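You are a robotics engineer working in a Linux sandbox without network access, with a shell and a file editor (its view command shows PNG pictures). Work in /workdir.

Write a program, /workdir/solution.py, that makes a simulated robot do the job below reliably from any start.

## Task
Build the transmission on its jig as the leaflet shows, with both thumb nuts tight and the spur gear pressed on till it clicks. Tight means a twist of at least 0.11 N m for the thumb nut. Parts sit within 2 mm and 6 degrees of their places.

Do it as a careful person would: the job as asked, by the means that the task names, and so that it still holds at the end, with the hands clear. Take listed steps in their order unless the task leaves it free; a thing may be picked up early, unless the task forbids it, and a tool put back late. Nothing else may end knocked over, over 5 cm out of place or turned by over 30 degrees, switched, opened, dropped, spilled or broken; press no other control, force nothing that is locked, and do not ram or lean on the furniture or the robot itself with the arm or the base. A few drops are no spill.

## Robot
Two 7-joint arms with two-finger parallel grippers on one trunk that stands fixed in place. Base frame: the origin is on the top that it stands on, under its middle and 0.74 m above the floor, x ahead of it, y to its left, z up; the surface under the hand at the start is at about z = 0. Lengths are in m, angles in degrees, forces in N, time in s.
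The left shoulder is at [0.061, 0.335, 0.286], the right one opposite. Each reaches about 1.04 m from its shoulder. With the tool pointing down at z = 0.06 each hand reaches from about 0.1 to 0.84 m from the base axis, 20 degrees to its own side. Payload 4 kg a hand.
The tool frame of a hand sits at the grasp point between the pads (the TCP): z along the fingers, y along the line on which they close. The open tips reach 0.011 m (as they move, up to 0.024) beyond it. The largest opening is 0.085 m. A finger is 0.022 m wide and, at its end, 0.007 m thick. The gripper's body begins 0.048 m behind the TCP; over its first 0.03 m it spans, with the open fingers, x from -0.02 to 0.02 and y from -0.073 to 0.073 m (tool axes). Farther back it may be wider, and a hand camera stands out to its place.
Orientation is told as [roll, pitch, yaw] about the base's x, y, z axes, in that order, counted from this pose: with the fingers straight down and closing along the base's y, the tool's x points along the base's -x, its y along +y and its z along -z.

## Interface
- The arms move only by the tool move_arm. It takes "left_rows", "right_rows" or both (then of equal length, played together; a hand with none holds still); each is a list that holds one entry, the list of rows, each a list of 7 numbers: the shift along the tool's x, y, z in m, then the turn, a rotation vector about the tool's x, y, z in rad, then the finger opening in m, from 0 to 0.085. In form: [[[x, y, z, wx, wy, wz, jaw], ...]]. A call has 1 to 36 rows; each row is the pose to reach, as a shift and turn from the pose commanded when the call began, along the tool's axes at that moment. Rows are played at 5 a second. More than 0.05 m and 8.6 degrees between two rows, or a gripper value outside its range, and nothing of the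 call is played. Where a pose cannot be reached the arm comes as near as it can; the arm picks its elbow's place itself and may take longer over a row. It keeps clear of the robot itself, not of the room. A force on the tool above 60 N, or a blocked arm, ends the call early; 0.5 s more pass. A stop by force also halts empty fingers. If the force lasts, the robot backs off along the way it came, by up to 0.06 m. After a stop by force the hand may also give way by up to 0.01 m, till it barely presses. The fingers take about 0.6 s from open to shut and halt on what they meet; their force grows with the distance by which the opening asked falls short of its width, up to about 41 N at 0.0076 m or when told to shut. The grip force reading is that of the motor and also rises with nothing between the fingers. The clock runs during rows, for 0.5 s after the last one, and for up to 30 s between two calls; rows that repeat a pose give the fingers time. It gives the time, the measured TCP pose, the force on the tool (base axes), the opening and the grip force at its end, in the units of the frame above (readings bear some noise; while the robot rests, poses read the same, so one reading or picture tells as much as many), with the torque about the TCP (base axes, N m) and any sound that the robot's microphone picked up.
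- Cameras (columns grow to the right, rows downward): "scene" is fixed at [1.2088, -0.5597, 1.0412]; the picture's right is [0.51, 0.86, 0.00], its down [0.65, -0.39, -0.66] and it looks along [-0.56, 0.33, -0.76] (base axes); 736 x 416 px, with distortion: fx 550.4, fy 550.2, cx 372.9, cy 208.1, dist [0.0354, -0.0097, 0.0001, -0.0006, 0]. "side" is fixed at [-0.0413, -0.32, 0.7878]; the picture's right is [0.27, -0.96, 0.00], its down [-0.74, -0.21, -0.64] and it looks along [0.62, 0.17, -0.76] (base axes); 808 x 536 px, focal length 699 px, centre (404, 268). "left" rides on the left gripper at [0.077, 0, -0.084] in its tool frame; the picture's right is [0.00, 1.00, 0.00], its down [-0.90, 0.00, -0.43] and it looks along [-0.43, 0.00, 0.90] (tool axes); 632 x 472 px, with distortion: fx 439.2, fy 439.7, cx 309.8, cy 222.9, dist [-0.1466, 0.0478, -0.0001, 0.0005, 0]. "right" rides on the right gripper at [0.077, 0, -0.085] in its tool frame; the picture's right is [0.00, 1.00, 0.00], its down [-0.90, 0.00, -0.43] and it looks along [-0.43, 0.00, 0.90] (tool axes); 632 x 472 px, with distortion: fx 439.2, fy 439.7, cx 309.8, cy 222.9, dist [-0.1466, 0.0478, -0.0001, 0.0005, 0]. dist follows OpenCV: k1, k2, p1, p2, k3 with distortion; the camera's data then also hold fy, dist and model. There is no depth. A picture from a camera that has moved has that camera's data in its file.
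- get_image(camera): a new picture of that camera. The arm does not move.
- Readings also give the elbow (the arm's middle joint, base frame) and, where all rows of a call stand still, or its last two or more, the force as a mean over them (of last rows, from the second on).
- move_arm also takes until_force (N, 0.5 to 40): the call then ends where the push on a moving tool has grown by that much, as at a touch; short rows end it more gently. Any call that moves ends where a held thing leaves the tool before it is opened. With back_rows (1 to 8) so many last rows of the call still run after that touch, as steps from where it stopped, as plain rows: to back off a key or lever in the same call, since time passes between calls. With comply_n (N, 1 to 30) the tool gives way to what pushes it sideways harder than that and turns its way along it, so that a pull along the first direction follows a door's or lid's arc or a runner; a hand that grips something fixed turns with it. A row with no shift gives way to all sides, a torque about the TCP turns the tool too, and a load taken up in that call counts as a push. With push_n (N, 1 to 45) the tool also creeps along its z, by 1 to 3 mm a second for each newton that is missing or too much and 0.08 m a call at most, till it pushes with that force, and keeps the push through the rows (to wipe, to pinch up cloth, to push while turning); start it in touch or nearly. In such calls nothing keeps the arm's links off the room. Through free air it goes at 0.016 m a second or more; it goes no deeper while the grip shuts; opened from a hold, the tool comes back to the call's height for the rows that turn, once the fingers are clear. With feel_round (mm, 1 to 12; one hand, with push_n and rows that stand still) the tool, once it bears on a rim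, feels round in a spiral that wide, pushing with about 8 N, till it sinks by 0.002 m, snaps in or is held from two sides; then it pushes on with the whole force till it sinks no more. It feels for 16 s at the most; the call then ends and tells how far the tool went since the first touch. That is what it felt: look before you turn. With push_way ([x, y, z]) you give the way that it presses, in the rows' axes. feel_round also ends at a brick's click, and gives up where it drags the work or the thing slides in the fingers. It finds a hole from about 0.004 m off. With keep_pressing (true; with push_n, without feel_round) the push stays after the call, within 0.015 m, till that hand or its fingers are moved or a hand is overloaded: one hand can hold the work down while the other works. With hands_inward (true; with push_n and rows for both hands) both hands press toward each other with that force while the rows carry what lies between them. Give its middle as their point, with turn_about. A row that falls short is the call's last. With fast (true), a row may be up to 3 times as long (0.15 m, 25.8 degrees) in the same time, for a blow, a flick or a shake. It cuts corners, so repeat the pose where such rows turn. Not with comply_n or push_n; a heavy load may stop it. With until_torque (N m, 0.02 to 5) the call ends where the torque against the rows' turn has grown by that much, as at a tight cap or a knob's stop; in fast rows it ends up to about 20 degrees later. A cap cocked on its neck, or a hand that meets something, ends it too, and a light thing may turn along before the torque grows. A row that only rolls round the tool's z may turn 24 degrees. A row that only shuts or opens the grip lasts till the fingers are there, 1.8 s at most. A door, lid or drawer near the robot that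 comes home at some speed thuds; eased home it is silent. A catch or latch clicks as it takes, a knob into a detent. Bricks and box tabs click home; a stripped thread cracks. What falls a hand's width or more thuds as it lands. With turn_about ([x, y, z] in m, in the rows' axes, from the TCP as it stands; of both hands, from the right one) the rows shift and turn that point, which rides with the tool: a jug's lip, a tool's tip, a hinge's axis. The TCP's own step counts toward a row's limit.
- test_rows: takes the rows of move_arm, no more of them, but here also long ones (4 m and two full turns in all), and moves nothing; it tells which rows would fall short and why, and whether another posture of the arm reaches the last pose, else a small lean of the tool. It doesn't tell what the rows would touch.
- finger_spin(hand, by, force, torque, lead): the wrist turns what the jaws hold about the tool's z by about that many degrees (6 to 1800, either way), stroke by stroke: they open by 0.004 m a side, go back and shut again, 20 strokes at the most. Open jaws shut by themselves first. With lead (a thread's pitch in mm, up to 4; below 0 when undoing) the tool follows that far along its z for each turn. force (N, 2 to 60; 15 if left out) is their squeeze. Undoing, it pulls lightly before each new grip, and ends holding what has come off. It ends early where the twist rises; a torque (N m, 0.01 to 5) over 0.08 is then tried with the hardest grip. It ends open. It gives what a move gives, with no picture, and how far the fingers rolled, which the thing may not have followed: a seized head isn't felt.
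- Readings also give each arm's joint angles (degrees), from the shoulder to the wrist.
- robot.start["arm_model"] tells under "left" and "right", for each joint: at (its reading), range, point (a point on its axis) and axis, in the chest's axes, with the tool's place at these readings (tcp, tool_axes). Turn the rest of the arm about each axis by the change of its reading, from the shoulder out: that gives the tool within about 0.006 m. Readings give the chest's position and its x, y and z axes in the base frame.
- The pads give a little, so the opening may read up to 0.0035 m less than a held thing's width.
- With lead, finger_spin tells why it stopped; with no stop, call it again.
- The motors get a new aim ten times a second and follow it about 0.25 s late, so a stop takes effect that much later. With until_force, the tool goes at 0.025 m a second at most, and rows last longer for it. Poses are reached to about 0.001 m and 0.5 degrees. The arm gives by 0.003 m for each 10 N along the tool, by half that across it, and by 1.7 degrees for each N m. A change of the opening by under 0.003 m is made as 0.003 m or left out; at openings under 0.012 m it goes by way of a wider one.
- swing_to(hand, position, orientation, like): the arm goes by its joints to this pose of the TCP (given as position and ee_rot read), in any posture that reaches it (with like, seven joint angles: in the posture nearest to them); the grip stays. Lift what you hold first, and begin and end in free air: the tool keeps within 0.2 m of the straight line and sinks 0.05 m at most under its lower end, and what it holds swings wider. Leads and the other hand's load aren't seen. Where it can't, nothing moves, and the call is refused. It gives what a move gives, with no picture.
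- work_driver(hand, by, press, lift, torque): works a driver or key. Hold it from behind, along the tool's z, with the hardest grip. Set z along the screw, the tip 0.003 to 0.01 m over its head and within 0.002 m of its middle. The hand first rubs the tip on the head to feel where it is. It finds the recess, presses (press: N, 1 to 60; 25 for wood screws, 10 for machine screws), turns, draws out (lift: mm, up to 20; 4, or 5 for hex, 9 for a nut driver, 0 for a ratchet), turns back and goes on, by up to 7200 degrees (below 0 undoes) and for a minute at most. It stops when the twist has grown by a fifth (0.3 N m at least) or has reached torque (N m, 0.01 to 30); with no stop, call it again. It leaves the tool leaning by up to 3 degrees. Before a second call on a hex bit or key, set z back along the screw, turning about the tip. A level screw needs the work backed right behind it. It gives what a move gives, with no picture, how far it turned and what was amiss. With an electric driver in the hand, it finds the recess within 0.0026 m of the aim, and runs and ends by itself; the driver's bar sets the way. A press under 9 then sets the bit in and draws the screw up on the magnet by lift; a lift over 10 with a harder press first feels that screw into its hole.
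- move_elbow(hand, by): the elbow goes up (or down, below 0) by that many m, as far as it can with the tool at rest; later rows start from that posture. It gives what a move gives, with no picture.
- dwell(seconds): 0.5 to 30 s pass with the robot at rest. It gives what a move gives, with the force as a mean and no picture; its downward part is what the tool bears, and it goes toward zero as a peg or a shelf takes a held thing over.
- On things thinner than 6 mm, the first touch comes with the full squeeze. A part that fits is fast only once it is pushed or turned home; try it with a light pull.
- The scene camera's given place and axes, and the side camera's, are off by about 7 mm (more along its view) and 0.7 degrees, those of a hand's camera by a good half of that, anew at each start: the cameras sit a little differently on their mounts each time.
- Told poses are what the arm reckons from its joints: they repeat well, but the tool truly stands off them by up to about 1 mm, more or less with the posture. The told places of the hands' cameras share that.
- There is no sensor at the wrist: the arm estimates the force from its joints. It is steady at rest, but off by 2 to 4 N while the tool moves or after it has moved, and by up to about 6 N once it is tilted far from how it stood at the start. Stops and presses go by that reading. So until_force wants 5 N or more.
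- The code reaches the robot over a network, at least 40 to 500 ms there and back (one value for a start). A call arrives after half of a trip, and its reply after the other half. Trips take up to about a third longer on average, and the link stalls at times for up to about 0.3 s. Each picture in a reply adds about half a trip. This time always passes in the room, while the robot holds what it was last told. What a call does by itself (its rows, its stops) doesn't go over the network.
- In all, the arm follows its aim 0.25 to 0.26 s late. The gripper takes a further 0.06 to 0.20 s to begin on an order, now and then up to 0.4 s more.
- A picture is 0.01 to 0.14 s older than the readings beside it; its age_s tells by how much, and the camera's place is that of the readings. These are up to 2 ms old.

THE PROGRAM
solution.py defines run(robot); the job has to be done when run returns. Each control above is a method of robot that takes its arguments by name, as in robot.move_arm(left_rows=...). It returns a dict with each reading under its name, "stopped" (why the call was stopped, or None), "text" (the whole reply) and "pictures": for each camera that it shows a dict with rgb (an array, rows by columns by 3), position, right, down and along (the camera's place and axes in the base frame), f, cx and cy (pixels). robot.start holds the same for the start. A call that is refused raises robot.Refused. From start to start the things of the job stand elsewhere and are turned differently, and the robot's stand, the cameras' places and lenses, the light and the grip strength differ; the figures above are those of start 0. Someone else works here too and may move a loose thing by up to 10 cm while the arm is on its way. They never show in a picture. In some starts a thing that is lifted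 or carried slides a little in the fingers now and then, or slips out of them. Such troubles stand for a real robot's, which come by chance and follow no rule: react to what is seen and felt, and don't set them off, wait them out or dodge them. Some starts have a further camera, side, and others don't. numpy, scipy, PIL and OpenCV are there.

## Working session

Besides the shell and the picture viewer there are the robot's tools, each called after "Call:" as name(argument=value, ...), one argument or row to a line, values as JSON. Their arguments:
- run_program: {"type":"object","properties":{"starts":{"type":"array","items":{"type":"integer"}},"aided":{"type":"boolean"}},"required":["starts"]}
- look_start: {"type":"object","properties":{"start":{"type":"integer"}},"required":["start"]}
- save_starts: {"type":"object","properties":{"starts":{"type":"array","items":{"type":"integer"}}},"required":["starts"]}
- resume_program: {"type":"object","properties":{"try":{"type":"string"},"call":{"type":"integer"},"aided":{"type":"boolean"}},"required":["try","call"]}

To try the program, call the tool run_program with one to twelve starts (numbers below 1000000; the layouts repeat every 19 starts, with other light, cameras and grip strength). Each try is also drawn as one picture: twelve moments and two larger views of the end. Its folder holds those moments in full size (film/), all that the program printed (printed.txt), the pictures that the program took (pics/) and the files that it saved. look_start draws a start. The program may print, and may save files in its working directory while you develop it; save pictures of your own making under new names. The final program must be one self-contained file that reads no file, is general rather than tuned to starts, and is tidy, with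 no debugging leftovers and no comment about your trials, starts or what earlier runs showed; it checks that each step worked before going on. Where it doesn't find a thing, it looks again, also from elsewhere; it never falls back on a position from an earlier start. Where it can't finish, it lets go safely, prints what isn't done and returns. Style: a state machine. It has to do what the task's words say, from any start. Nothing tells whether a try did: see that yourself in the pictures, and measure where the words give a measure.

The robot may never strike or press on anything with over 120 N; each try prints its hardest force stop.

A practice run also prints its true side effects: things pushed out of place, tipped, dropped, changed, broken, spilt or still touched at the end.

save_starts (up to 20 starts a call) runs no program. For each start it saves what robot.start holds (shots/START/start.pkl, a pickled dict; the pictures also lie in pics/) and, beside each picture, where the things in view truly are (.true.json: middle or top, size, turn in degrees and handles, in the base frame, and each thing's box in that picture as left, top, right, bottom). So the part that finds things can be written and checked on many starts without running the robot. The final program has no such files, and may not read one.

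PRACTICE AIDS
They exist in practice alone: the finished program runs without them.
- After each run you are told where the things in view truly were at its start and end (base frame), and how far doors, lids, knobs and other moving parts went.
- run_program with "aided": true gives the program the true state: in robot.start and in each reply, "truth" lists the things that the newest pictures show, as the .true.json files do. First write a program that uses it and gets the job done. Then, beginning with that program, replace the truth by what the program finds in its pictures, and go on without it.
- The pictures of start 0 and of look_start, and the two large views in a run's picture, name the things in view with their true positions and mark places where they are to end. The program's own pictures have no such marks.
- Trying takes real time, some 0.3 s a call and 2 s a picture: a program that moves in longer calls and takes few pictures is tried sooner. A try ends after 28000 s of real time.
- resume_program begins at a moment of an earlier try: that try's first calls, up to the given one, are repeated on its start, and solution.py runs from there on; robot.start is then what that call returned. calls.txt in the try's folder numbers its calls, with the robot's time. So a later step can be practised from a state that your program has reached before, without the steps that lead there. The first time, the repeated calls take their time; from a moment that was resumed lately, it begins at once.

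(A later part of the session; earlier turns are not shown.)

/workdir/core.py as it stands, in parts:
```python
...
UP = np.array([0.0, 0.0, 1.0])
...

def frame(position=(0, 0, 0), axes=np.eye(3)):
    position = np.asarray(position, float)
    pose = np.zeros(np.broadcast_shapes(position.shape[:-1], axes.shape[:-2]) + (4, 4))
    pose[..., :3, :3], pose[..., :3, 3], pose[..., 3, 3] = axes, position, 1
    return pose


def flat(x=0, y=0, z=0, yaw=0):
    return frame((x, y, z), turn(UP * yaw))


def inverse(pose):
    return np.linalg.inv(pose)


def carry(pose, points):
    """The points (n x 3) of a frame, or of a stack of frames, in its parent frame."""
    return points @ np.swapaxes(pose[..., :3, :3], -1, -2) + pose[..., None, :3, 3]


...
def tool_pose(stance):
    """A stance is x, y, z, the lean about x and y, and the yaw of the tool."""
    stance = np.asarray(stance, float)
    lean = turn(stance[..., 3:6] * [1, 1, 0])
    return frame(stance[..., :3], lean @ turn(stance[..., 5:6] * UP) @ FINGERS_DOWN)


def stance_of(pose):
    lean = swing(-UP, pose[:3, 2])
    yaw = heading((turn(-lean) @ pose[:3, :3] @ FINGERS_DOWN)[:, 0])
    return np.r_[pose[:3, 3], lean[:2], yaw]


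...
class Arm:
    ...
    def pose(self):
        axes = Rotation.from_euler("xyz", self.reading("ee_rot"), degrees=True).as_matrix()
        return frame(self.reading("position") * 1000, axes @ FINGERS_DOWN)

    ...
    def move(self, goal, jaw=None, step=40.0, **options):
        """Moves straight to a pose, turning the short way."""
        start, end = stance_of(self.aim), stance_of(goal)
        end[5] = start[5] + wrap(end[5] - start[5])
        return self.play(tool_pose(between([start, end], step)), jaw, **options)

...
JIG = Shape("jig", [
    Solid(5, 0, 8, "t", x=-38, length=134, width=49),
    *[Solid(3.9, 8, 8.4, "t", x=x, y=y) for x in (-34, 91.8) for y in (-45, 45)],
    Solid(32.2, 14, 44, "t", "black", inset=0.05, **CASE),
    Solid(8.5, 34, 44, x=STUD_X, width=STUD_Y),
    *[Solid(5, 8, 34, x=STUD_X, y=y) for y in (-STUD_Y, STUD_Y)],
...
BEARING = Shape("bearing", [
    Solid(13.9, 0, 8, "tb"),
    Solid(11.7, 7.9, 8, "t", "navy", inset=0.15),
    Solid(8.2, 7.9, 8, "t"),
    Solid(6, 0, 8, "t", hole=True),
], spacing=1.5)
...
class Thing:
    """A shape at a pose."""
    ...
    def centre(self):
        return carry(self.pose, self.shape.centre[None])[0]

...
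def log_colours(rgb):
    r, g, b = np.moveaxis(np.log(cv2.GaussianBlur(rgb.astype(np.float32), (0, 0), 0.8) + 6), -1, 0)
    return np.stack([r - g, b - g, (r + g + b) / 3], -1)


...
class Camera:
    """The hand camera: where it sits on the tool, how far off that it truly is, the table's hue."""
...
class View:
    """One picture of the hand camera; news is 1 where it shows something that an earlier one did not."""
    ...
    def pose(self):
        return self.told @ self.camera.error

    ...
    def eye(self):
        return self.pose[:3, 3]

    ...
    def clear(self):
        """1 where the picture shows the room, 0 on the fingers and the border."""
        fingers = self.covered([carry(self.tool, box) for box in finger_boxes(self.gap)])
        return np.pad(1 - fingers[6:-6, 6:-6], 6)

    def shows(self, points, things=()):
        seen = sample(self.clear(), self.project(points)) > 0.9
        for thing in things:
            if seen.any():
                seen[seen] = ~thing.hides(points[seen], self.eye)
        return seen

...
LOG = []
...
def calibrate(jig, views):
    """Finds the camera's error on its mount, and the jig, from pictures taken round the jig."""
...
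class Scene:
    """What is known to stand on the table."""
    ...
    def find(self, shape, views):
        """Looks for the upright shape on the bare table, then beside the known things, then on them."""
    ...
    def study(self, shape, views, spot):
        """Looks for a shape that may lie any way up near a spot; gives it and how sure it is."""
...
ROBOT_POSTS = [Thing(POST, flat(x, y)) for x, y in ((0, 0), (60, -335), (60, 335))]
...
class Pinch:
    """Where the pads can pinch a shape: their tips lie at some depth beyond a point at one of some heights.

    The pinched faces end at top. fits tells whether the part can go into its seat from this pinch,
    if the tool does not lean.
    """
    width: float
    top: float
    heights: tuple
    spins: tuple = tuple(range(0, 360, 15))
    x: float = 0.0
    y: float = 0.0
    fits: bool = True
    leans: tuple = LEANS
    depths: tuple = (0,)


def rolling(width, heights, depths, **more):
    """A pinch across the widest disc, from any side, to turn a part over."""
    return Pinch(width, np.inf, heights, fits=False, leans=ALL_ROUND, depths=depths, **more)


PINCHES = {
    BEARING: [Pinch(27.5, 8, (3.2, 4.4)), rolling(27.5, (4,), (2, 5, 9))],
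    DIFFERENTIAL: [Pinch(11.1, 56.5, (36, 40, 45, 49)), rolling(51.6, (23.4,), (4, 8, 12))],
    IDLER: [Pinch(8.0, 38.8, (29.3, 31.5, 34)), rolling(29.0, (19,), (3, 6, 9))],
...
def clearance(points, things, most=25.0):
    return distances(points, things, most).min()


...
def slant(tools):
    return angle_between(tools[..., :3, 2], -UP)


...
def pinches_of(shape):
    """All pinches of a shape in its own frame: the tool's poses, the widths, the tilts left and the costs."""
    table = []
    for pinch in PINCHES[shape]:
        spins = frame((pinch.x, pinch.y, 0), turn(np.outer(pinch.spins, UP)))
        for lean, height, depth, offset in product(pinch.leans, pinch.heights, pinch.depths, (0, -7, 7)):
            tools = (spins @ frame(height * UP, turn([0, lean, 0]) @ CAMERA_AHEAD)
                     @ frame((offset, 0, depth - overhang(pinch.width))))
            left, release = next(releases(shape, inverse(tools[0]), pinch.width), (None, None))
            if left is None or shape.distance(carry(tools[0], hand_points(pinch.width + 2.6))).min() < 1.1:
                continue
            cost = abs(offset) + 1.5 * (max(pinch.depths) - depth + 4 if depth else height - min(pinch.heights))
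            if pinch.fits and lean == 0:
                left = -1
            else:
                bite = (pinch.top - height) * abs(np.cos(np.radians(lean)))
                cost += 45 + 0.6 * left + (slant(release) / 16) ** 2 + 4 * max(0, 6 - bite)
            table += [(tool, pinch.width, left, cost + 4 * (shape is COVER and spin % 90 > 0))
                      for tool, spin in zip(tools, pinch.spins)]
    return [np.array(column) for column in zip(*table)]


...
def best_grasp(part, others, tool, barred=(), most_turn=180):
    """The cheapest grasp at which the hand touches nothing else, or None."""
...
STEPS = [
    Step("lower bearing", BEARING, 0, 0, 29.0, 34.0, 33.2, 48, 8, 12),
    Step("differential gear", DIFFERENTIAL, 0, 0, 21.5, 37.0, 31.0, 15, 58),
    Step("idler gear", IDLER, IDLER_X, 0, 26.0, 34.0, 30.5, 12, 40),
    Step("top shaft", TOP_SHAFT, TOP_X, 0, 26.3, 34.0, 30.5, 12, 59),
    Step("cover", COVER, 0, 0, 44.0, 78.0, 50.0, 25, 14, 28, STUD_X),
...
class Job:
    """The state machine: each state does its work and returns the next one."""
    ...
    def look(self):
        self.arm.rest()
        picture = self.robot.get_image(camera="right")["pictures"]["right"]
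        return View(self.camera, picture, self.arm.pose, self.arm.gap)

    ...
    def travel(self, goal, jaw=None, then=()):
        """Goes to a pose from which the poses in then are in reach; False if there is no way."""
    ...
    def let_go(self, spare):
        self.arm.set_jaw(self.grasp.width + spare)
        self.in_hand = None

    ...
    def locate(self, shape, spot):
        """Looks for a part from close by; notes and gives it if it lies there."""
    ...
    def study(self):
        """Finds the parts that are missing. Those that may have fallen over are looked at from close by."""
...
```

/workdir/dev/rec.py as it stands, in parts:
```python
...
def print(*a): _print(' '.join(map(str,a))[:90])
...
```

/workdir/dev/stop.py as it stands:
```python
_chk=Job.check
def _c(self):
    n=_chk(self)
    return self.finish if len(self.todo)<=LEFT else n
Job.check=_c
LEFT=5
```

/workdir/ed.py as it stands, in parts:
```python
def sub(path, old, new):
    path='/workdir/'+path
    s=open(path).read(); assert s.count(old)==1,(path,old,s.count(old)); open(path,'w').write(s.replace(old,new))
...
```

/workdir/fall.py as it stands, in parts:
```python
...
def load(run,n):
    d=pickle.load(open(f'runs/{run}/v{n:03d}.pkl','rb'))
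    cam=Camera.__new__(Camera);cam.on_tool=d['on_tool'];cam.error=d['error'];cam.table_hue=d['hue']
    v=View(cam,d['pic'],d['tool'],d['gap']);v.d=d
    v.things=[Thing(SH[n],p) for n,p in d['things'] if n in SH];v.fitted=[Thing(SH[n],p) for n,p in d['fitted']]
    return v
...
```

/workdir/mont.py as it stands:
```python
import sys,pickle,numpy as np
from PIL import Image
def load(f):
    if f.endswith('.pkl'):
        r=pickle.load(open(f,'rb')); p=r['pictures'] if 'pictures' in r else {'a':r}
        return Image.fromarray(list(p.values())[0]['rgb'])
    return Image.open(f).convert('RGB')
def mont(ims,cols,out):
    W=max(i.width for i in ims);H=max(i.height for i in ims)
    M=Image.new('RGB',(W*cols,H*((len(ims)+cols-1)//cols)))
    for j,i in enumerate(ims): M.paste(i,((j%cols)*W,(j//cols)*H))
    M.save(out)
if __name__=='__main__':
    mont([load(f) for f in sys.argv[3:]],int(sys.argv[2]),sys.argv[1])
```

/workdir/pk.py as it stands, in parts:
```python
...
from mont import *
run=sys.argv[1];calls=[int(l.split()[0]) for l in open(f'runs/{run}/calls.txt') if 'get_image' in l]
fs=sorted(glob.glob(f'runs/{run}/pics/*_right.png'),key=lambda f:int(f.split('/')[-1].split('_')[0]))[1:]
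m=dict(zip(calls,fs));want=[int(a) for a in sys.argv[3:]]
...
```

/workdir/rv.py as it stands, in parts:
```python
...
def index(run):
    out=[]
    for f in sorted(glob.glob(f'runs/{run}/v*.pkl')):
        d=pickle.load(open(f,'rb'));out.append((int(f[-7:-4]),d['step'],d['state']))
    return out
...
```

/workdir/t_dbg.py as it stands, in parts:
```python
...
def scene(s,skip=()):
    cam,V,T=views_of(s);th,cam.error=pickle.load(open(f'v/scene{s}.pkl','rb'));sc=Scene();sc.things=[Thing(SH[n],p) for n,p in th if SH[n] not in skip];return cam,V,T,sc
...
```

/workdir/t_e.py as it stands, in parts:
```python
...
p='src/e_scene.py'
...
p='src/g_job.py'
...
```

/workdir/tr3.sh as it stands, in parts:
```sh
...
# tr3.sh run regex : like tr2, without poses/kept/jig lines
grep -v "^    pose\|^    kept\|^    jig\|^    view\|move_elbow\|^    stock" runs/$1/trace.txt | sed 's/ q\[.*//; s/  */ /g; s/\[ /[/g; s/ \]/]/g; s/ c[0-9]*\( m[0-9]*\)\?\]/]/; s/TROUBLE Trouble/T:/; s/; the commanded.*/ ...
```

```bash
cd /workdir; cat > fin.py <<'E'
# offline views from a final-build run folder
import glob,json,sys,numpy as np
from PIL import Image
from core import *
import core
def pics(run):
    calls=[0]+[int(l.split()[0]) for l in open(f'runs/{run}/calls.txt') if 'get_image' in l]
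    fs=sorted(glob.glob(f'runs/{run}/pics/*_right.png'),key=lambda f:int(f.split('/')[-1].split('_')[0]))
    return dict(zip(calls,fs))
def pic(f):
    d=json.load(open(f[:-3]+'json'));d['rgb']=np.array(Image.open(f).convert('RGB'));return d
ON=frame((77,0,-84.5),Rotation.from_matrix(np.array([[0,1,0],[-0.9026,0,-0.4305],[-0.4305,0,0.9026]]).T).as_matrix())
def tool_of(p):
    return frame(np.array(p['position'])*1000,Rotation.from_matrix(np.array([p['right'],p['down'],p['along']]).T).as_matrix())@inverse(ON)
def setup(run):
    m=pics(run);cs=list(m);p=pic(m[0]);cam=Camera(p,tool_of(p))
    V=lambda c,gap=85:(lambda p:View(cam,p,tool_of(p),gap))(pic(m[c]))
    views=[V(c) for c in cs[1:6]]
    cam.table_hue=np.median(np.concatenate([log_colours(v.rgb)[:270:4,::4,:2] for v in views[:4]]),(0,1))
    jig,s=Scene().find(JIG,views)
    fullest=max(views,key=lambda view:view.shows(carry(jig.pose,JIG.points)).sum())
    jig=calibrate(jig,[fullest]+[V(c) for c in cs[6:10]])
    return cs,V,jig
E
cat > t_b.py <<'E'
from fin import *
np.set_printoptions(precision=2,suppress=True)
cs,V,jig=setup('044_start134');print(core.LOG[-1])
for c,spot in ((390,(722,-30,15)),(452,(722,-12,15)),(514,(720,0,15)),(576,(720,0,15))):
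    i=cs.index(c);print(cs[i-5:i+1]);vs=[V(k) for k in cs[i-3:i]]
    sc=Scene();sc.things=[jig];core.LOG.clear()
    t,s=sc.study(BEARING,vs,np.array(spot,float))
    for l in core.LOG: print('   ',l[1],*[f'{x:.2f}' for x in l[2:]])
    print(c,t.centre,t.tilt,s,[ (v.eye.round(),v.pose[:3,2].round(2)) for v in vs])
E
export OMP_NUM_THREADS=1; python3 t_b.py 2>&1 | cut -c1-260 | head -80
```

```text
('calibrated', array([  3.05,   3.4 ,  -1.86,   0.34,   0.28,   0.15, 513.3 , -70.32,
         0.25]), 5, np.float64(0.2137614672574083))
[369, 373, 377, 382, 386, 390]
    [725.39 -26.93   2.33] 5.37 0.85 0.61 -0.17 4.01
    [725.75 -26.71   3.91] 0.01 0.93 0.66 0.15 4.38
    [725.73 -26.85   3.  ] 0.88 0.94 0.63 -0.00 4.30
    [725.55 -26.74   3.91] 0.01 0.93 0.65 0.20 4.43
    [725.74 -26.73   2.99] 1.11 0.94 0.64 -0.01 4.29
    [725.58 -26.68   3.91] 0.01 0.94 0.65 0.20 4.44
    [725.84 -26.8    2.98] 0.65 0.94 0.64 -0.00 4.29
    [725.64 -26.66   3.91] 0.01 0.93 0.66 0.20 4.43
    [721.47 -32.96  12.73] 75.55 0.09 0.42 -0.04 1.05
    [721.73 -32.7   13.72] 90.02 0.09 0.38 0.20 0.93
390 [725.58 -26.68   3.91] 0.006164321231836768 0.9366438356164384 [(array([ 669., -105.,  180.]), array([ 0.3 ,  0.42, -0.86])), (array([674.,  51., 181.]), array([ 0.3 , -0.42, -0.86])), (array([772., -36., 201.]), array([-0.22,  0.02, -0.97]))]
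[431, 435, 439, 444, 448, 452]
    [724.38 -10.47   2.54] 4.96 0.87 0.60 -0.14 4.02
    [724.64 -10.17   3.92] 0.00 0.90 0.63 0.17 4.33
    [724.69 -10.33   3.07] 0.53 0.91 0.62 -0.00 4.25
    [724.53 -10.34   3.92] 0.00 0.91 0.63 0.20 4.37
    [724.59 -10.25   2.99] 1.56 0.92 0.62 -0.02 4.23
    [724.57 -10.13   3.92] 0.00 0.91 0.63 0.20 4.37
    [724.74 -10.29   3.02] 0.68 0.92 0.62 -0.00 4.25
    [724.58 -10.13   3.91] 0.00 0.91 0.63 0.20 4.37
    [719.68  -4.02  12.28] 75.97 0.10 0.34 -0.09 0.91
    [720.    -4.24  13.79] 89.99 0.12 0.30 0.17 0.84
452 [724.57 -10.13   3.92] 0.003862149438777164 0.9076923076923077 [(array([661., -81., 179.]), array([ 0.3 ,  0.42, -0.86])), (array([665.,  75., 181.]), array([ 0.31, -0.42, -0.85])), (array([765., -12., 201.]), array([-0.23,  0.03, -0.97]))]
[493, 497, 501, 506, 510, 514]
    [720.95   9.78   3.3 ] 6.30 0.84 0.60 -0.10 3.98
    [721.12   9.95   3.94] 0.00 0.93 0.61 0.20 4.38
    [721.09   9.94   3.28] 0.75 0.93 0.60 -0.00 4.22
    [720.99   9.98   3.94] 0.00 0.93 0.61 0.20 4.39
    [721.07   9.84   3.28] 0.49 0.93 0.60 -0.00 4.22
    [720.95   9.82   3.94] 0.00 0.93 0.61 0.20 4.39
    [721.19   9.85   3.29] 0.72 0.94 0.60 -0.00 4.22
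    [721.07   9.98   3.94] 0.00 0.93 0.61 0.20 4.38
    [719.11  14.51  10.24] 71.39 0.24 0.44 -0.29 1.11
    [719.13  14.24  13.75] 90.01 0.31 0.42 -0.03 0.94
514 [720.99   9.98   3.94] 0.0032266462416294483 0.9332191780821918 [(array([657., -72., 180.]), array([ 0.3 ,  0.42, -0.86])), (array([661.,  83., 180.]), array([ 0.31, -0.42, -0.85])), (array([760.,  -4., 202.]), array([-0.22,  0.03, -0.97]))]
[555, 559, 563, 568, 572, 576]
    [719.72  13.63   3.1 ] 0.34 0.93 0.63 -0.00 4.31
    [719.61  13.73   3.92] 0.01 0.92 0.65 0.20 4.43
    [719.64  13.68   3.12] 1.21 0.92 0.63 -0.00 4.29
    [719.48  13.73   3.92] 0.01 0.92 0.65 0.20 4.42
    [719.75  13.59   3.1 ] 1.04 0.93 0.63 -0.00 4.29
    [719.53  13.75   3.92] 0.01 0.92 0.65 0.20 4.43
    [720.4   13.03   5.8 ] 23.76 0.63 0.59 -0.22 3.38
    [719.47  13.7    3.92] 0.01 0.92 0.65 0.14 4.37
    [718.75  15.13  13.01] 77.01 0.51 0.42 -0.01 1.51
    [719.19  14.94  13.79] 90.00 0.42 0.38 0.20 1.34
576 [719.53  13.75   3.92] 0.007380584349893802 0.922945205479452 [(array([661., -65., 180.]), array([ 0.3 ,  0.42, -0.86])), (array([666.,  92., 181.]), array([ 0.31, -0.42, -0.85])), (array([764.,   4., 202.]), array([-0.22,  0.03, -0.98]))]
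```

```bash
cd /workdir; cat > t_b2.py <<'E'
from fin import *
np.set_printoptions(precision=2,suppress=True)
m=pics('044_start134')
for c,xy in ((395,(725.6,-26.7)),(457,(724.6,-10.1)),(519,(721,10)),(581,(719.5,13.7))):
    t=tool_of(pic(m[c]));part=Thing(BEARING,flat(*xy))
    g=best_grasp(part,[],tool_of(pic(m[c-5])))
    print(c,stance_of(t),stance_of(g.tool),g.left,round(g.cost),'tipmid',carry(t,np.array([[0,0,23.8]]))[0],carry(g.tool,np.array([[0,0,23.8]]))[0])
T,W,L,C=pinches_of(BEARING)
for k in np.argsort(C)[::24][:24]:
    tip=carry(T[k],np.array([[-11,0,23.8],[0,0,23.8],[11,0,23.8]]));print(round(slant(T[k])),L[k],round(C[k],1),tip[:,2], np.hypot(tip[1,0],tip[1,1]).round(1))
E
export OMP_NUM_THREADS=1; python3 t_b2.py 2>&1 | cut -c1-260 | head -80
```

```text
395 [ 723.16  -27.78   31.81    4.79   -9.31 -153.05] [ 722.02  -28.77   27.84    5.     -8.66 -150.  ] 0 58 tipmid [727.01 -25.8    8.41] [725.6 -26.7   4.4]
457 [ 721.67  -11.37   30.97    4.51   -9.18 -154.85] [ 721.02  -12.17   27.84    5.     -8.66 -150.  ] 0 58 tipmid [725.46  -9.51   7.55] [724.6 -10.1   4.4]
519 [ 718.27    8.74   32.67    3.72   -9.53 -157.5 ] [ 717.01    8.93   27.84    2.59   -9.66 -165.  ] 0 58 tipmid [722.21  10.28   9.25] [721.   10.    4.4]
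581 [ 716.37   12.72   28.68    2.71   -9.86 -164.96] [ 715.51   12.63   27.84    2.59   -9.66 -165.  ] 0 57 tipmid [720.45  13.85   5.25] [719.5  13.7   4.4]
0 -1 0.0 [3.2 3.2 3.2] 0.0
0 -1 1.8 [4.4 4.4 4.4] 0.0
0 -1 7.0 [3.2 3.2 3.2] 7.0
0 -1 7.0 [3.2 3.2 3.2] 7.0
0 -1 8.8 [4.4 4.4 4.4] 7.0
0 -1 8.8 [4.4 4.4 4.4] 7.0
10 0 57.0 [6.31 4.4  2.49] 0.0
10 0 57.0 [6.31 4.4  2.49] 0.0
10 0 57.5 [2.51 4.42 6.33] 6.9
10 0 57.5 [6.33 4.42 2.51] 6.9
10 15 59.2 [5.11 3.2  1.29] 0.0
10 15 59.2 [1.29 3.2  5.11] 0.0
20 0 59.5 [1.83 5.6  9.36] 6.6
20 0 59.5 [9.36 5.6  1.83] 6.6
20 15 60.1 [-0.56  3.2   6.96] 0.0
20 15 60.1 [-0.56  3.2   6.96] 0.0
0 0 61.5 [2. 2. 2.] 0.0
28 15 61.7 [ 8.37  3.2  -1.96] 0.0
28 15 61.7 [-1.96  3.2   8.37] 0.0
35 15 63.8 [ 9.51  3.2  -3.11] 0.0
35 15 63.8 [-3.11  3.2   9.51] 0.0
10 0 64.0 [3.71 5.62 7.53] 6.9
10 0 64.0 [7.53 5.62 3.71] 6.9
20 0 65.8 [10.56  6.8   3.03] 6.6
```

```bash
cd /workdir; for f in runs/0{25,34,36,38,45}_*/trace.txt; do grep -v '^    view' $f | awk -v F=$(basename $(dirname $f)) '/^\[/{st=$0; n=0} /grasp/{g=$0} /TROUBLE.*not in the fingers|TROUBLE.*left the tool/{print F, substr(st,1,index(st," q[")), "|", $0, "|", g}' ; done | sed 's/  */ /g; s/c[0-9]* m[0-9]*//; s/TROUBLE Trouble//' | cut -c1-190; awk '$1>=318 && $1<=337' runs/044_start134/calls.txt | tr '\n' ';'
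```

```text
025_start103 [333 t816 ] upper bearing: pick |  not in the fingers, which read 0.0 mm | grasp [ 342. -215. 28. -0. -0. -180.] 27.50 43.50 -1 8.80
034_start107 [47 t66 ] lower bearing: bring |  stopped in row 7 (right hand): the held thing left the tool | grasp [ 549. -178. 27. -0. -0. 75.] 27.50 43.50 -1 0.47
034_start107 [375 t627 ] second thumb nut: bring |  stopped in row 7 (right hand): the held thing left the tool | grasp [ 686. -76. 28. 0. -0. -161.] 18.60 34.60 -1 0.82
034_start108 [181 t215 ] cover: set_down |  stopped in row 5 (right hand): the held thing left the tool | grasp [ 733. -103. 27. -4. -9. 154.] 19.50 35.50 0 57.66
034_start108 [437 t868 ] spur gear: pick |  not in the fingers, which read 0.0 mm | grasp [701. 9. 33. 0. -10. 180.] 17.70 33.70 0 49.17
034_start109 [344 t723 ] upper bearing: pick |  not in the fingers, which read 0.0 mm | grasp [396. 47. 27. 0. 0. 120.] 27.50 43.50 -1 2.41
034_start113 [345 t822 ] upper bearing: pick |  not in the fingers, which read 0.0 mm | grasp [223. 24. 27. -0. -0. 180.] 27.50 43.50 -1 0.01
036_start117 [185 t219 ] cover: bring |  stopped in row 4 (right hand): the held thing left the tool | grasp [ 656. -226. 20. 0. -0. 125.] 64.90 80.90 -1 2.18
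036_start119 [194 t230 ] idler gear: bring |  stopped in row 20 (right hand): the held thing left the tool | grasp [ 243. 46. 54. -0. -0. -180.] 8.00 24.00 -1 0.01
036_start119 [270 t340 ] idler gear: pick |  not in the fingers, which read 0.0 mm | grasp [ 580. -57. 82. -9. 11. -141.] 8.00 24.00 0 59.17
036_start119 [331 t422 ] idler gear: pick |  not in the fingers, which read 0.0 mm | grasp [ 569. -61. 80. -18. 10. -120.] 8.00 24.00 0 55.56
036_start119 [542 t701 ] cover: bring |  stopped in row 4 (right hand): the held thing left the tool | grasp [ 514. -284. 20. 0. -0. -40.] 64.90 80.90 -1 7.20
036_start120 [60 t95 ] lower bearing: bring |  stopped in row 4 (right hand): the held thing left the tool | grasp [ 660. -50. 27. 0. -0. -135.] 27.50 43.50 -1 0.64
036_start120 [167 t235 ] differential gear: set_down |  not in the fingers, which read 0.0 mm | grasp [ 210. -22. 58. 4. -12. -161.] 11.10 27.10 0.00 55.58
036_start120 [519 t1050 ] upper bearing: bring |  stopped in row 10 (right hand): the held thing left the tool | grasp [ 300. -209. 27. -0. -0. -180.] 27.50 43.50 -1 15.01
036_start120 [638 t1209 ] spur gear: set_down |  stopped in row 10 (right hand): the held thing left the tool | grasp [ 847. 14. 33. -0. -35. -180.] 17.70 33.70 0 65.95
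036_start121 [317 t550 ] first thumb nut: pick |  not in the fingers, which read 0.0 mm | grasp [544. -33. 88. 0. -0. -31.] 18.60 34.60 -1 4.69
036_start121 [379 t636 ] first thumb nut: pick |  not in the fingers, which read 0.0 mm | grasp [544. -32. 88. 0. -0. -39.] 18.60 34.60 -1 4.92
036_start121 [441 t720 ] first thumb nut: pick |  not in the fingers, which read 0.0 mm | grasp [544. -33. 88. 0. -0. -29.] 18.60 34.60 -1 4.62
036_start121 [503 t805 ] first thumb nut: pick |  not in the fingers, which read 0.0 mm | grasp [544. -32. 88. 0. -0. -29.] 18.60 34.60 -1 4.58
036_start121 [565 t889 ] first thumb nut: pick |  not in the fingers, which read 0.0 mm | grasp [ 544. -32. 88. 0. 0. -179.] 18.60 34.60 -1 4.50
036_start121 [628 t977 ] first thumb nut: pick |  not in the fingers, which read 0.0 mm | grasp [544. -33. 88. 0. -0. -32.] 18.60 34.60 -1 4.72
036_start121 [690 t1061 ] first thumb nut: pick |  not in the fingers, which read 0.0 mm | grasp [ 544. -33. 88. 0. -0. -167.] 18.60 34.60 -1 4.71
036_start121 [753 t1148 ] first thumb nut: pick |  not in the fingers, which read 0.0 mm | grasp [544. -33. 88. 0. -0. -39.] 18.60 34.60 -1 4.98
036_start121 [815 t1234 ] first thumb nut: pick |  not in the fingers, which read 0.0 mm | grasp [ 544. -32. 88. 0. 0. -178.] 18.60 34.60 -1 4.51
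036_start121 [878 t1326 ] first thumb nut: pick |  not in the fingers, which read 0.0 mm | grasp [ 544. -33. 88. 0. -0. -167.] 18.60 34.60 -1 4.67
038_start122 [215 t342 ] cover: pick |  not in the fingers, which read 0.0 mm | grasp [ 593. -235. 20. 0. 0. 6.] 64.90 80.90 -1 21.98
038_start124 [85 t109 ] differential gear: pick |  not in the fingers, which read 0.0 mm | grasp [ 496. -213. 60. 0. 0. 180.] 11.10 27.10 -1.00 0.02
038_start124 [147 t187 ] differential gear: pick |  not in the fingers, which read 0.0 mm | grasp [ 447. -198. 49. 11. 39. -31.] 11.10 27.10 -1.00 10.64
038_start124 [310 t373 ] cover: set_down |  stopped in row 5 (right hand): the held thing left the tool | grasp [865. -85. 23. -17. -37. 156.] 64.90 80.90 0 74.77
038_start128 [41 t64 ] lower bearing: pick |  not in the fingers, which read 0.0 mm | grasp [ 457. -149. 27. 0. -0. 75.] 27.50 43.50 -1 0.46
038_start128 [210 t278 ] idler gear: bring |  stopped in row 6 (right hand): the held thing left the tool | grasp [ 293. -164. 54. 0. 0. 180.] 8.00 24.00 -1 0.01
038_start128 [276 t374 ] idler gear: set_down |  not in the fingers, which read 0.0 mm | grasp [ 288. -191. 49. 7. 9. 57.] 8.00 24.00 0 66.77
038_start129 [47 t73 ] lower bearing: bring |  stopped in row 4 (right hand): the held thing left the tool | grasp [593. 19. 27. 0. -0. 75.] 27.50 43.50 -1 0.46
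038_start129 [106 t150 ] lower bearing: pick |  not in the fingers, which read 0.0 mm | grasp [ 589. 22. 27. -0. 0. -163.] 27.50 43.50 -1 0.62
038_start129 [310 t394 ] cover: bring |  stopped in row 4 (right hand): the held thing left the tool | grasp [ 693. -228. 20. 0. -0. -60.] 64.90 80.90 -1 4.83
045_start131 [403 t1006 ] upper bearing: pick |  not in the fingers, which read 0.0 mm | grasp [ 402. -215. 27. -0. -0. -180.] 27.50 43.50 -1 0.01
318 758.3 s move_arm;319 759.3 s move_arm;320 760.7 s move_arm;321 760.9 s test_rows;322 762.4 s move_arm;323 763.6 s dwell;324 763.9 s get_image;325 764.5 s test_rows;326 766.3 s move_arm;327 767.6 s dwell;328 767.9 s get_image;329 769.2 s move_arm;330 771.8 s move_arm;331 773.2 s move_arm;332 774.5 s dwell;333 774.7 s get_image;334 776.0 s move_arm;335 778.6 s move_arm;336 779.6 s move_elbow;337 780.0 s test_rows;
```

```bash
cd /workdir; cat > t_b3.py <<'E'
import pickle,re,numpy as np
from mont import *
from core import stance_of
np.set_printoptions(precision=1,suppress=True)
ims=[]
for run,call in (('025_start103',333),('034_start109',344),('034_start113',345),('038_start128',41),('038_start129',106),('045_start131',403),('034_start108',437),('038_start122',215)):
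    L=open(f'runs/{run}/trace.txt').read().split('\n');i=[k for k,l in enumerate(L) if l.startswith(f'[{call} ') and 'pick' in l][0]
    j=i+1
    while not L[j].startswith('['): j+=1
    n=[int(l.split()[1]) for l in L[i:j] if l.startswith('    view')][0]
    d=pickle.load(open(f'runs/{run}/v{n:03d}.pkl','rb'));p=pickle.load(open(f'runs/{run}/v{n-1:03d}.pkl','rb'))
    print(run,stance_of(d['tool']),round(d['gap'],1),L[j][:12],[l.strip()[:40] for l in L[i+1:j]])
    ims+= [Image.fromarray(x['pic']['rgb']).crop((160,130,460,400)) for x in (p,d)]
ims+=[load(f'runs/044_start134/pics/{n}_right.png').crop((160,130,460,400)) for n in (370,376)]
mont(ims,6,'v/pk.png')
E
python3 t_b3.py | cut -c1-220
```

```text
025_start103 [ 335.2 -215.6   26.5   -0.3    0.1  179.9] 27.6 [339 t825 c5 ['view 44', 'hold [-0.6   0.09  0.01] 0.02 0.99', '! 339 move_arm stopped in row 4 (right h', 'TROUBLE Trouble not in the fingers, whic']
034_start109 [396.2  48.6  26.9  -0.1   0.3 119.9] 0.0 [349 t729 c2 ['view 40', 'TROUBLE Trouble not in the fingers, whic']
034_start113 [ 222.3   24.5   27.3   -0.2    0.1 -179.9] 0.0 [350 t830 c2 ['view 40', 'TROUBLE Trouble not in the fingers, whic']
038_start128 [ 456.1 -149.1   27.7    0.1    0.2   75. ] 0.0 [46 t72 c23  ['view 10', 'TROUBLE Trouble not in the fingers, whic']
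038_start129 [ 588.8   21.8   26.9    0.1   -0.2 -163.3] 0.0 [111 t156 c3 ['view 24', 'TROUBLE Trouble not in the fingers, whic']
045_start131 [ 402.8 -215.6   26.3   -0.2   -0.1  180. ] 0.0 [408 t1015 c ['view 47', 'TROUBLE Trouble not in the fingers, whic']
034_start108 [702.6   9.4  33.7  -0.1  -9.8 180. ] 18.0 [443 t876 c4 ['view 56', '! 443 move_arm stopped in row 4 (right h', 'TROUBLE Trouble not in the fingers, whic']
038_start122 [ 595.2 -235.8   24.2    0.    -0.4    5.6] 0.0 [220 t351 c4 ['view 31', 'TROUBLE Trouble not in the fingers, whic']
```

View /workdir/v/pk.png

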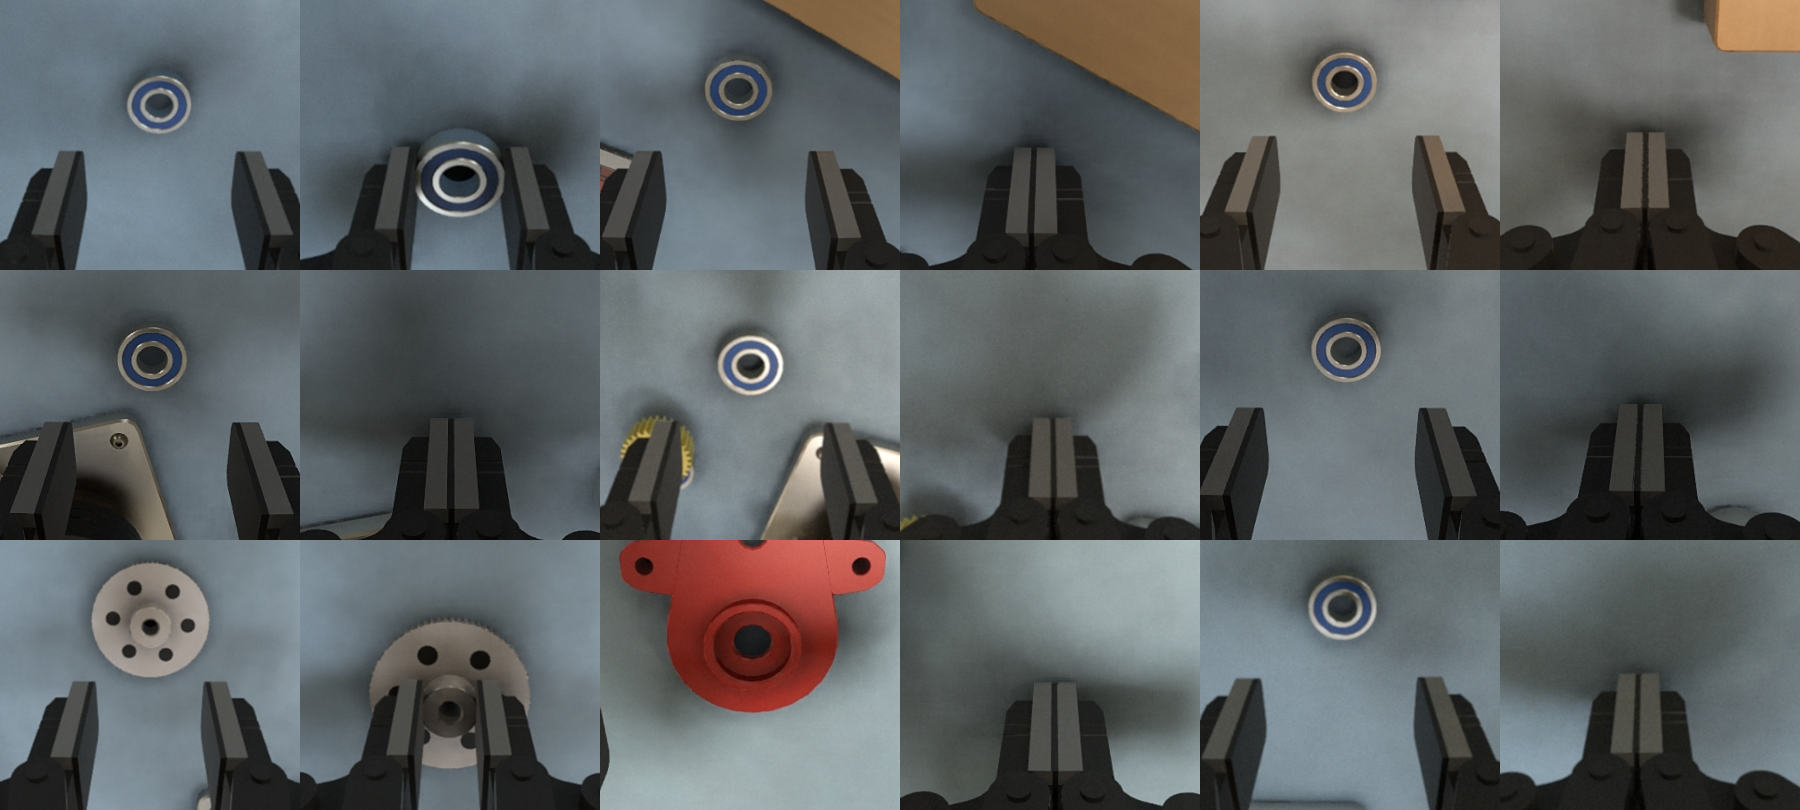

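```bash
cd /workdir; for f in runs/0{25,34,36,38,40,45}_*/trace.txt; do grep -v '^    view' $f | awk -v F=$(basename $(dirname $f)) '/^\[/{ if(p){print F, st2, g, "->", $5,$6,$7; p=0}; if($0~/: pick/ && g !~ / -1(\.00)? /){p=1; st2=$5" "$6}} /^    grasp/{g=$0}' ; done | sed 's/  */ /g; s/q\[.*//; s/grasp//' | grep -v '121' | sort -k2,3 | cut -c1-130 | head -70
```

```text
025_start100 cover: pick  [ 812. -60. 25. 1. -20. -176.] 64.90 80.90 0 57.19 -> cover: set_down 
025_start105 cover: pick  [865. -86. 23. -17. -37. 156.] 64.90 80.90 0 74.77 -> cover: set_down 
034_start108 cover: pick  [ 733. -103. 27. -4. -9. 154.] 19.50 35.50 0 57.66 -> cover: set_down 
034_start112 cover: pick  [ 764. -79. 22. 8. -6. -131.] 64.90 80.90 0 51.55 -> cover: set_down 
036_start116 cover: pick  [ 750. -130. 22. -7. -8. 139.] 64.90 80.90 0 51.21 -> cover: set_down 
036_start119 cover: pick  [ 812. -60. 25. 1. -20. -176.] 64.90 80.90 0 57.19 -> cover: set_down 
038_start124 cover: pick  [ 830. -105. 23. -20. -29. -34.] 64.90 80.90 0 63.69 -> cover: set_down 
038_start124 cover: pick  [865. -85. 23. -17. -37. 156.] 64.90 80.90 0 74.77 -> cover: set_down 
038_start127 cover: pick  [ 734. -103. 28. -4. -9. 154.] 19.50 35.50 0 57.66 -> cover: set_down 
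040_start10 cover: pick  [865. -86. 23. -17. -37. 156.] 64.90 80.90 0 74.78 -> cover: set_down 
040_start5 cover: pick  [ 811. -60. 25. 1. -20. -176.] 64.90 80.90 0 58.63 -> cover: set_down 
045_start131 cover: pick  [ 765. -79. 22. 8. -7. -131.] 64.90 80.90 0 51.56 -> cover: set_down 
025_start101 differential gear:  [ 210. -22. 58. 4. -12. -162.] 11.10 27.10 0.00 55.57 -> differential gear: set_down
034_start106 differential gear:  [ 208. -217. 32. -9. 16. -150.] 51.60 67.60 0.00 54.91 -> differential gear: set_down
036_start118 differential gear:  [357. 35. 52. -31. -1. 111.] 11.10 27.10 0.00 54.17 -> differential gear: set_down
036_start120 differential gear:  [ 210. -22. 58. 4. -12. -161.] 11.10 27.10 0.00 55.58 -> differential gear: set_down
036_start120 differential gear:  [ 337. -105. 58. 1. -5. -175.] 11.10 27.10 0.00 56.76 -> differential gear: set_down
038_start125 differential gear:  [ 208. -216. 32. -9. 16. -150.] 51.60 67.60 0.00 54.92 -> differential gear: set_down
040_start14 differential gear:  [ 212. 70. 58. 5. -2. -110.] 11.10 27.10 0.00 57.36 -> differential gear: set_down
040_start8 differential gear:  [ 519. -60. 89. -12. 21. -150.] 11.10 27.10 0.00 52.18 -> differential gear: set_down
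045_start134 differential gear:  [ 386. -130. 34. -7. 26. -165.] 51.60 67.60 0.00 71.40 -> differential gear: set_down
025_start105 first thumb  [ 670. 68. 28. -0. -10. -180.] 18.60 34.60 0 46.18 -> first thumb nut:
038_start124 first thumb  [669. 68. 28. 0. -10. 180.] 18.60 34.60 0 46.18 -> first thumb nut:
040_start10 first thumb  [669. 68. 28. 0. -10. 180.] 18.60 34.60 0 46.18 -> first thumb nut:
025_start103 idler gear:  [286. 40. 46. -21. -1. -89.] 8.00 24.00 0 53.83 -> idler gear: set_down
034_start112 idler gear:  [ 518. -148. 29. -13. 0. 90.] 29.00 45.00 0 60.35 -> idler gear: set_down
036_start119 idler gear:  [ 569. -61. 80. -18. 10. -120.] 8.00 24.00 0 55.56 -> idler gear: recover
036_start119 idler gear:  [ 580. -57. 82. -9. 11. -141.] 8.00 24.00 0 59.17 -> idler gear: recover
038_start122 idler gear:  [287. 41. 46. -21. -1. -87.] 8.00 24.00 0 56.89 -> idler gear: set_down
038_start128 idler gear:  [ 288. -191. 49. 7. 9. 57.] 8.00 24.00 0 66.77 -> idler gear: set_down
040_start14 idler gear:  [ 254. -188. 33. -4. 7. -149.] 29.00 45.00 90 118.86 -> idler gear: set_down
040_start14 idler gear:  [ 354. -188. 43. -20. -27. -144.] 8.00 24.00 0 65.27 -> idler gear: set_down
040_start14 idler gear:  [ 375. -196. 32. 0. 0. -180.] 29.00 45.00 49 93.27 -> idler gear: set_down
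040_start3 idler gear:  [ 521. -165. 28. -25. -10. -68.] 29.00 45.00 0 75.28 -> idler gear: set_down
040_start3 idler gear:  [628. -69. 69. 0. 0. 118.] 29.00 45.00 49 137.79 -> idler gear: set_down
040_start8 idler gear:  [286. 46. 40. -39. -3. -85.] 8.00 24.00 0 55.37 -> idler gear: set_down
045_start131 idler gear:  [ 519. -148. 29. -13. 0. 90.] 29.00 45.00 0 60.36 -> idler gear: set_down
025_start105 second thumb  [ 732. 67. 29. -0. -20. -180.] 18.60 34.60 0 51.92 -> second thumb nut:
034_start106 second thumb  [ 788. 3. 29. -0. -20. -180.] 18.60 34.60 0 51.93 -> second thumb nut:
034_start107 second thumb  [ 774. 39. 29. 5. -19. -165.] 18.60 34.60 0 52.13 -> second thumb nut:
034_start109 second thumb  [ 802. -20. 29. -0. -20. -180.] 18.60 34.60 0 51.92 -> second thumb nut:
034_start110 second thumb  [ 750. -17. 28. 3. -10. -165.] 18.60 34.60 0 46.51 -> second thumb nut:
034_start112 second thumb  [749. 46. 29. 0. -20. 180.] 18.60 34.60 0 51.93 -> second thumb nut:
034_start113 second thumb  [ 869. -56. 28. -0. -35. -180.] 18.60 34.60 0 62.72 -> second thumb nut:
038_start124 second thumb  [ 732. 68. 29. -0. -20. -180.] 18.60 34.60 0 51.92 -> second thumb nut:
038_start125 second thumb  [ 790. 3. 29. -0. -20. -180.] 18.60 34.60 0 51.93 -> second thumb nut:
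038_start126 second thumb  [ 773. 38. 29. 5. -19. -165.] 18.60 34.60 0 52.13 -> second thumb nut:
038_start129 second thumb  [ 751. -17. 28. 3. -10. -165.] 18.60 34.60 0 46.51 -> second thumb nut:
040_start10 second thumb  [731. 67. 29. 0. -20. 180.] 18.60 34.60 0 51.92 -> second thumb nut:
040_start14 second thumb  [ 801. -20. 29. -0. -20. -180.] 18.60 34.60 0 51.91 -> second thumb nut:
040_start14 second thumb  [661. -29. 30. -0. -27. 180.] 18.60 34.60 24 84.36 -> second thumb nut:
045_start131 second thumb  [ 750. 46. 29. -0. -20. -180.] 18.60 34.60 0 51.93 -> second thumb nut:
025_start100 spur gear:  [ 853. 41. 33. 9. -34. -165.] 17.70 33.70 0 66.08 -> spur gear: set_down
025_start101 spur gear:  [847. 14. 33. 0. -35. 180.] 17.70 33.70 0 65.97 -> spur gear: set_down
025_start103 spur gear:  [860. -31. 33. 0. -35. 180.] 17.70 33.70 0 65.97 -> spur gear: set_down
025_start104 spur gear:  [ 864. -48. 34. 7. -27. -165.] 17.70 33.70 0 62.39 -> spur gear: set_down
034_start108 spur gear:  [701. 11. 33. -1. -10. 176.] 17.70 33.70 0 49.53 -> spur gear: set_down
034_start108 spur gear:  [701. 9. 33. 0. -10. 180.] 17.70 33.70 0 49.17 -> spur gear: recover
034_start109 spur gear:  [ 794. -206. 33. 0. -10. 180.] 17.70 33.70 0 49.18 -> spur gear: set_down
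034_start110 spur gear:  [ 758. 59. 34. 5. -19. -165.] 17.70 33.70 0 55.12 -> spur gear: set_down
034_start111 spur gear:  [895. -31. 32. 0. -41. 180.] 17.70 33.70 0 69.77 -> spur gear: set_down
034_start112 spur gear:  [ 660. 60. 33. -0. -10. -180.] 17.70 33.70 0 49.18 -> spur gear: set_down
036_start114 spur gear:  [ 750. -41. 33. -0. -10. -180.] 17.70 33.70 0 49.18 -> spur gear: set_down
036_start115 spur gear:  [ 814. -161. 34. 0. -20. 180.] 17.70 33.70 0 54.93 -> spur gear: set_down
036_start116 spur gear:  [ 844. 87. 32. 11. -40. -165.] 17.70 33.70 0 69.87 -> spur gear: set_down
036_start117 spur gear:  [879. -79. 33. 0. -35. 180.] 17.70 33.70 0 65.96 -> spur gear: set_down
036_start118 spur gear:  [ 804. 129. 33. 9. -34. -165.] 17.70 33.70 0 66.08 -> spur gear: set_down
036_start119 spur gear:  [ 854. 40. 33. 9. -34. -165.] 17.70 33.70 0 66.08 -> spur gear: set_down
036_start120 spur gear:  [ 847. 14. 33. -0. -35. -180.] 17.70 33.70 0 65.95 -> spur gear: set_down
038_start122 spur gear:  [ 860. -32. 33. -0. -35. -180.] 17.70 33.70 0 65.97 -> spur gear: set_down
```

```bash
cd /workdir; python3 - <<'E'
from ed import *
p='src/f_plan.py'
sub(p,'''    depths: tuple = (0,)
''','''    depths: tuple = (0,)
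    offsets: tuple = (0, -7, 7)
''')
sub(p,'''    The pinched faces end at top. fits tells whether the part can go into its seat from this pinch,
    if the tool does not lean.
''','''    The pinched faces end at top. offsets are the places along the pads' tips. fits tells whether the part
    can go into its seat from this pinch, if the tool does not lean.
''')
sub(p,'''    BEARING: [Pinch(27.5, 8, (3.2, 4.4)), rolling(27.5, (4,), (2, 5, 9))],
''','''    BEARING: [Pinch(27.5, 8, (3.2, 4.4)), Pinch(27.5, 8, (2.5, 3.2), fits=False, offsets=(-9, -7, 7, 9)),
              rolling(27.5, (4,), (2, 5, 9))],
''')
sub(p,'pinch.depths, (0, -7, 7))','pinch.depths, pinch.offsets)')
E
python3 build.py >/dev/null; cat > t_b2.py <<'E'
from core import *
np.set_printoptions(precision=2,suppress=True)
for xy in ((600,-100),(725.6,-26.7),(721,10),(770,0),(810,-20),(850,0),(890,-30),(860,100),(200,-20),(170,-150)):
    part=Thing(BEARING,flat(*xy));g=best_grasp(part,ROBOT_POSTS,tool_pose([600,-100,200,0,0,180]))
    print(xy,g and (stance_of(g.tool),g.left,round(g.cost),'part in tool',carry(inverse(g.tool),part.centre[None])[0],'tips',carry(g.tool,np.array([[-11,0,23.8],[11,0,23.8]]))[:,2]))
E
OMP_NUM_THREADS=1 python3 t_b2.py | sed 's/array//g; s/np.int64//' | cut -c1-200
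cat > dev/far.py <<'E'
_far=[(725,-20,-10),(790,20,-22),(850,-20,-35),(760,60,-22)]
_bring=Job.bring
def _b(self):
    if not _far or self.step is not STEPS[0]: return _bring(self)
    x,y,lean=_far.pop(0)
    for yy in (y,y-60,y-120,y+50,y-180):
        if clearance(np.array([[x,yy,5.]]),self.scene.things,100)>55: break
    tool=tool_pose([x-24*np.sin(np.radians(-lean)),yy,24*np.cos(np.radians(lean))+4+14*np.sin(np.radians(-lean)),0,lean,180])
    if not self.travel(frame(30*UP)@tool,then=[tool]): return _b(self)
    self.arm.move(tool,step=5,until_force=6);self.let_go(14);self.arm.move(self.arm.aim@frame((0,0,-60)))
    self.scene.things=[t for t in self.scene.things if t.shape is not BEARING or t in self.fitted]
    self.setbacks=0
    if not self.locate(BEARING,np.array([x,yy,4.])): return self.search
    return self.choose
Job.bring=_b
E
sed -i 's/LEFT=.*/LEFT=8/' dev/stop.py; cat dev/stop.py; python3 build.py dev/far.py dev/rec.py dev/stop.py
```

```text
(600, -100) (([ 600., -100.,   27.,    0.,   -0.,  180.]), (-1), 0, 'part in tool', ([ 0.11, -0.01, 23.  ]), 'tips', ([3.2, 3.2]))
(725.6, -26.7) (([728.36, -26.7 ,  27.16,   0.  , -10.  , 180.  ]), (0), 56, 'part in tool', ([-6.63, -0.01, 22.34]), 'tips', ([1.81, 5.63]))
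(721, 10) (([723.76,  10.  ,  27.16,   0.  , -10.  , 180.  ]), (0), 56, 'part in tool', ([-6.63, -0.01, 22.34]), 'tips', ([1.81, 5.63]))
(770, 0) (([770.32,   0.  ,  27.94,   0.  , -20.  , 180.  ]), (0), 61, 'part in tool', ([-8.39, -0.01, 22.43]), 'tips', ([1.82, 9.34]))
(810, -20) (([ 810.31,  -19.92,   27.94,    5.18,  -19.32, -165.  ]), (0), 61, 'part in tool', ([-8.39,  0.02, 22.43]), 'tips', ([1.82, 9.34]))
(850, 0) (([ 846.88,   -0.84,   27.74,    7.25,  -27.05, -165.  ]), (0), 66, 'part in tool', ([-8.2 ,  0.02, 22.53]), 'tips', ([ 1.56, 11.89]))
(890, -30) (([ 883.93,  -31.63,   27.86,    9.06,  -33.81, -165.  ]), (0), 74, 'part in tool', ([-8.45,  0.02, 23.21]), 'tips', ([ 2.05, 14.67]))
(860, 100) (([ 851.48,   97.72,   27.07,   10.61,  -39.6 , -165.  ]), (0), 79, 'part in tool', ([-8.39,  0.02, 23.27]), 'tips', ([ 1.89, 16.32]))
(200, -20) (([200., -20.,  27.,   0.,  -0., 180.]), (-1), 0, 'part in tool', ([ 0.11, -0.01, 23.  ]), 'tips', ([3.2, 3.2]))
(170, -150) (([ 169.68, -150.  ,   27.94,    0.  ,   20.  ,  180.  ]), (0), 61, 'part in tool', ([ 8.59, -0.01, 22.36]), 'tips', ([9.34, 1.82]))
_chk=Job.check
def _c(self):
    n=_chk(self)
    return self.finish if len(self.todo)<=LEFT else n
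Job.check=_c
LEFT=8
1945 lines
```

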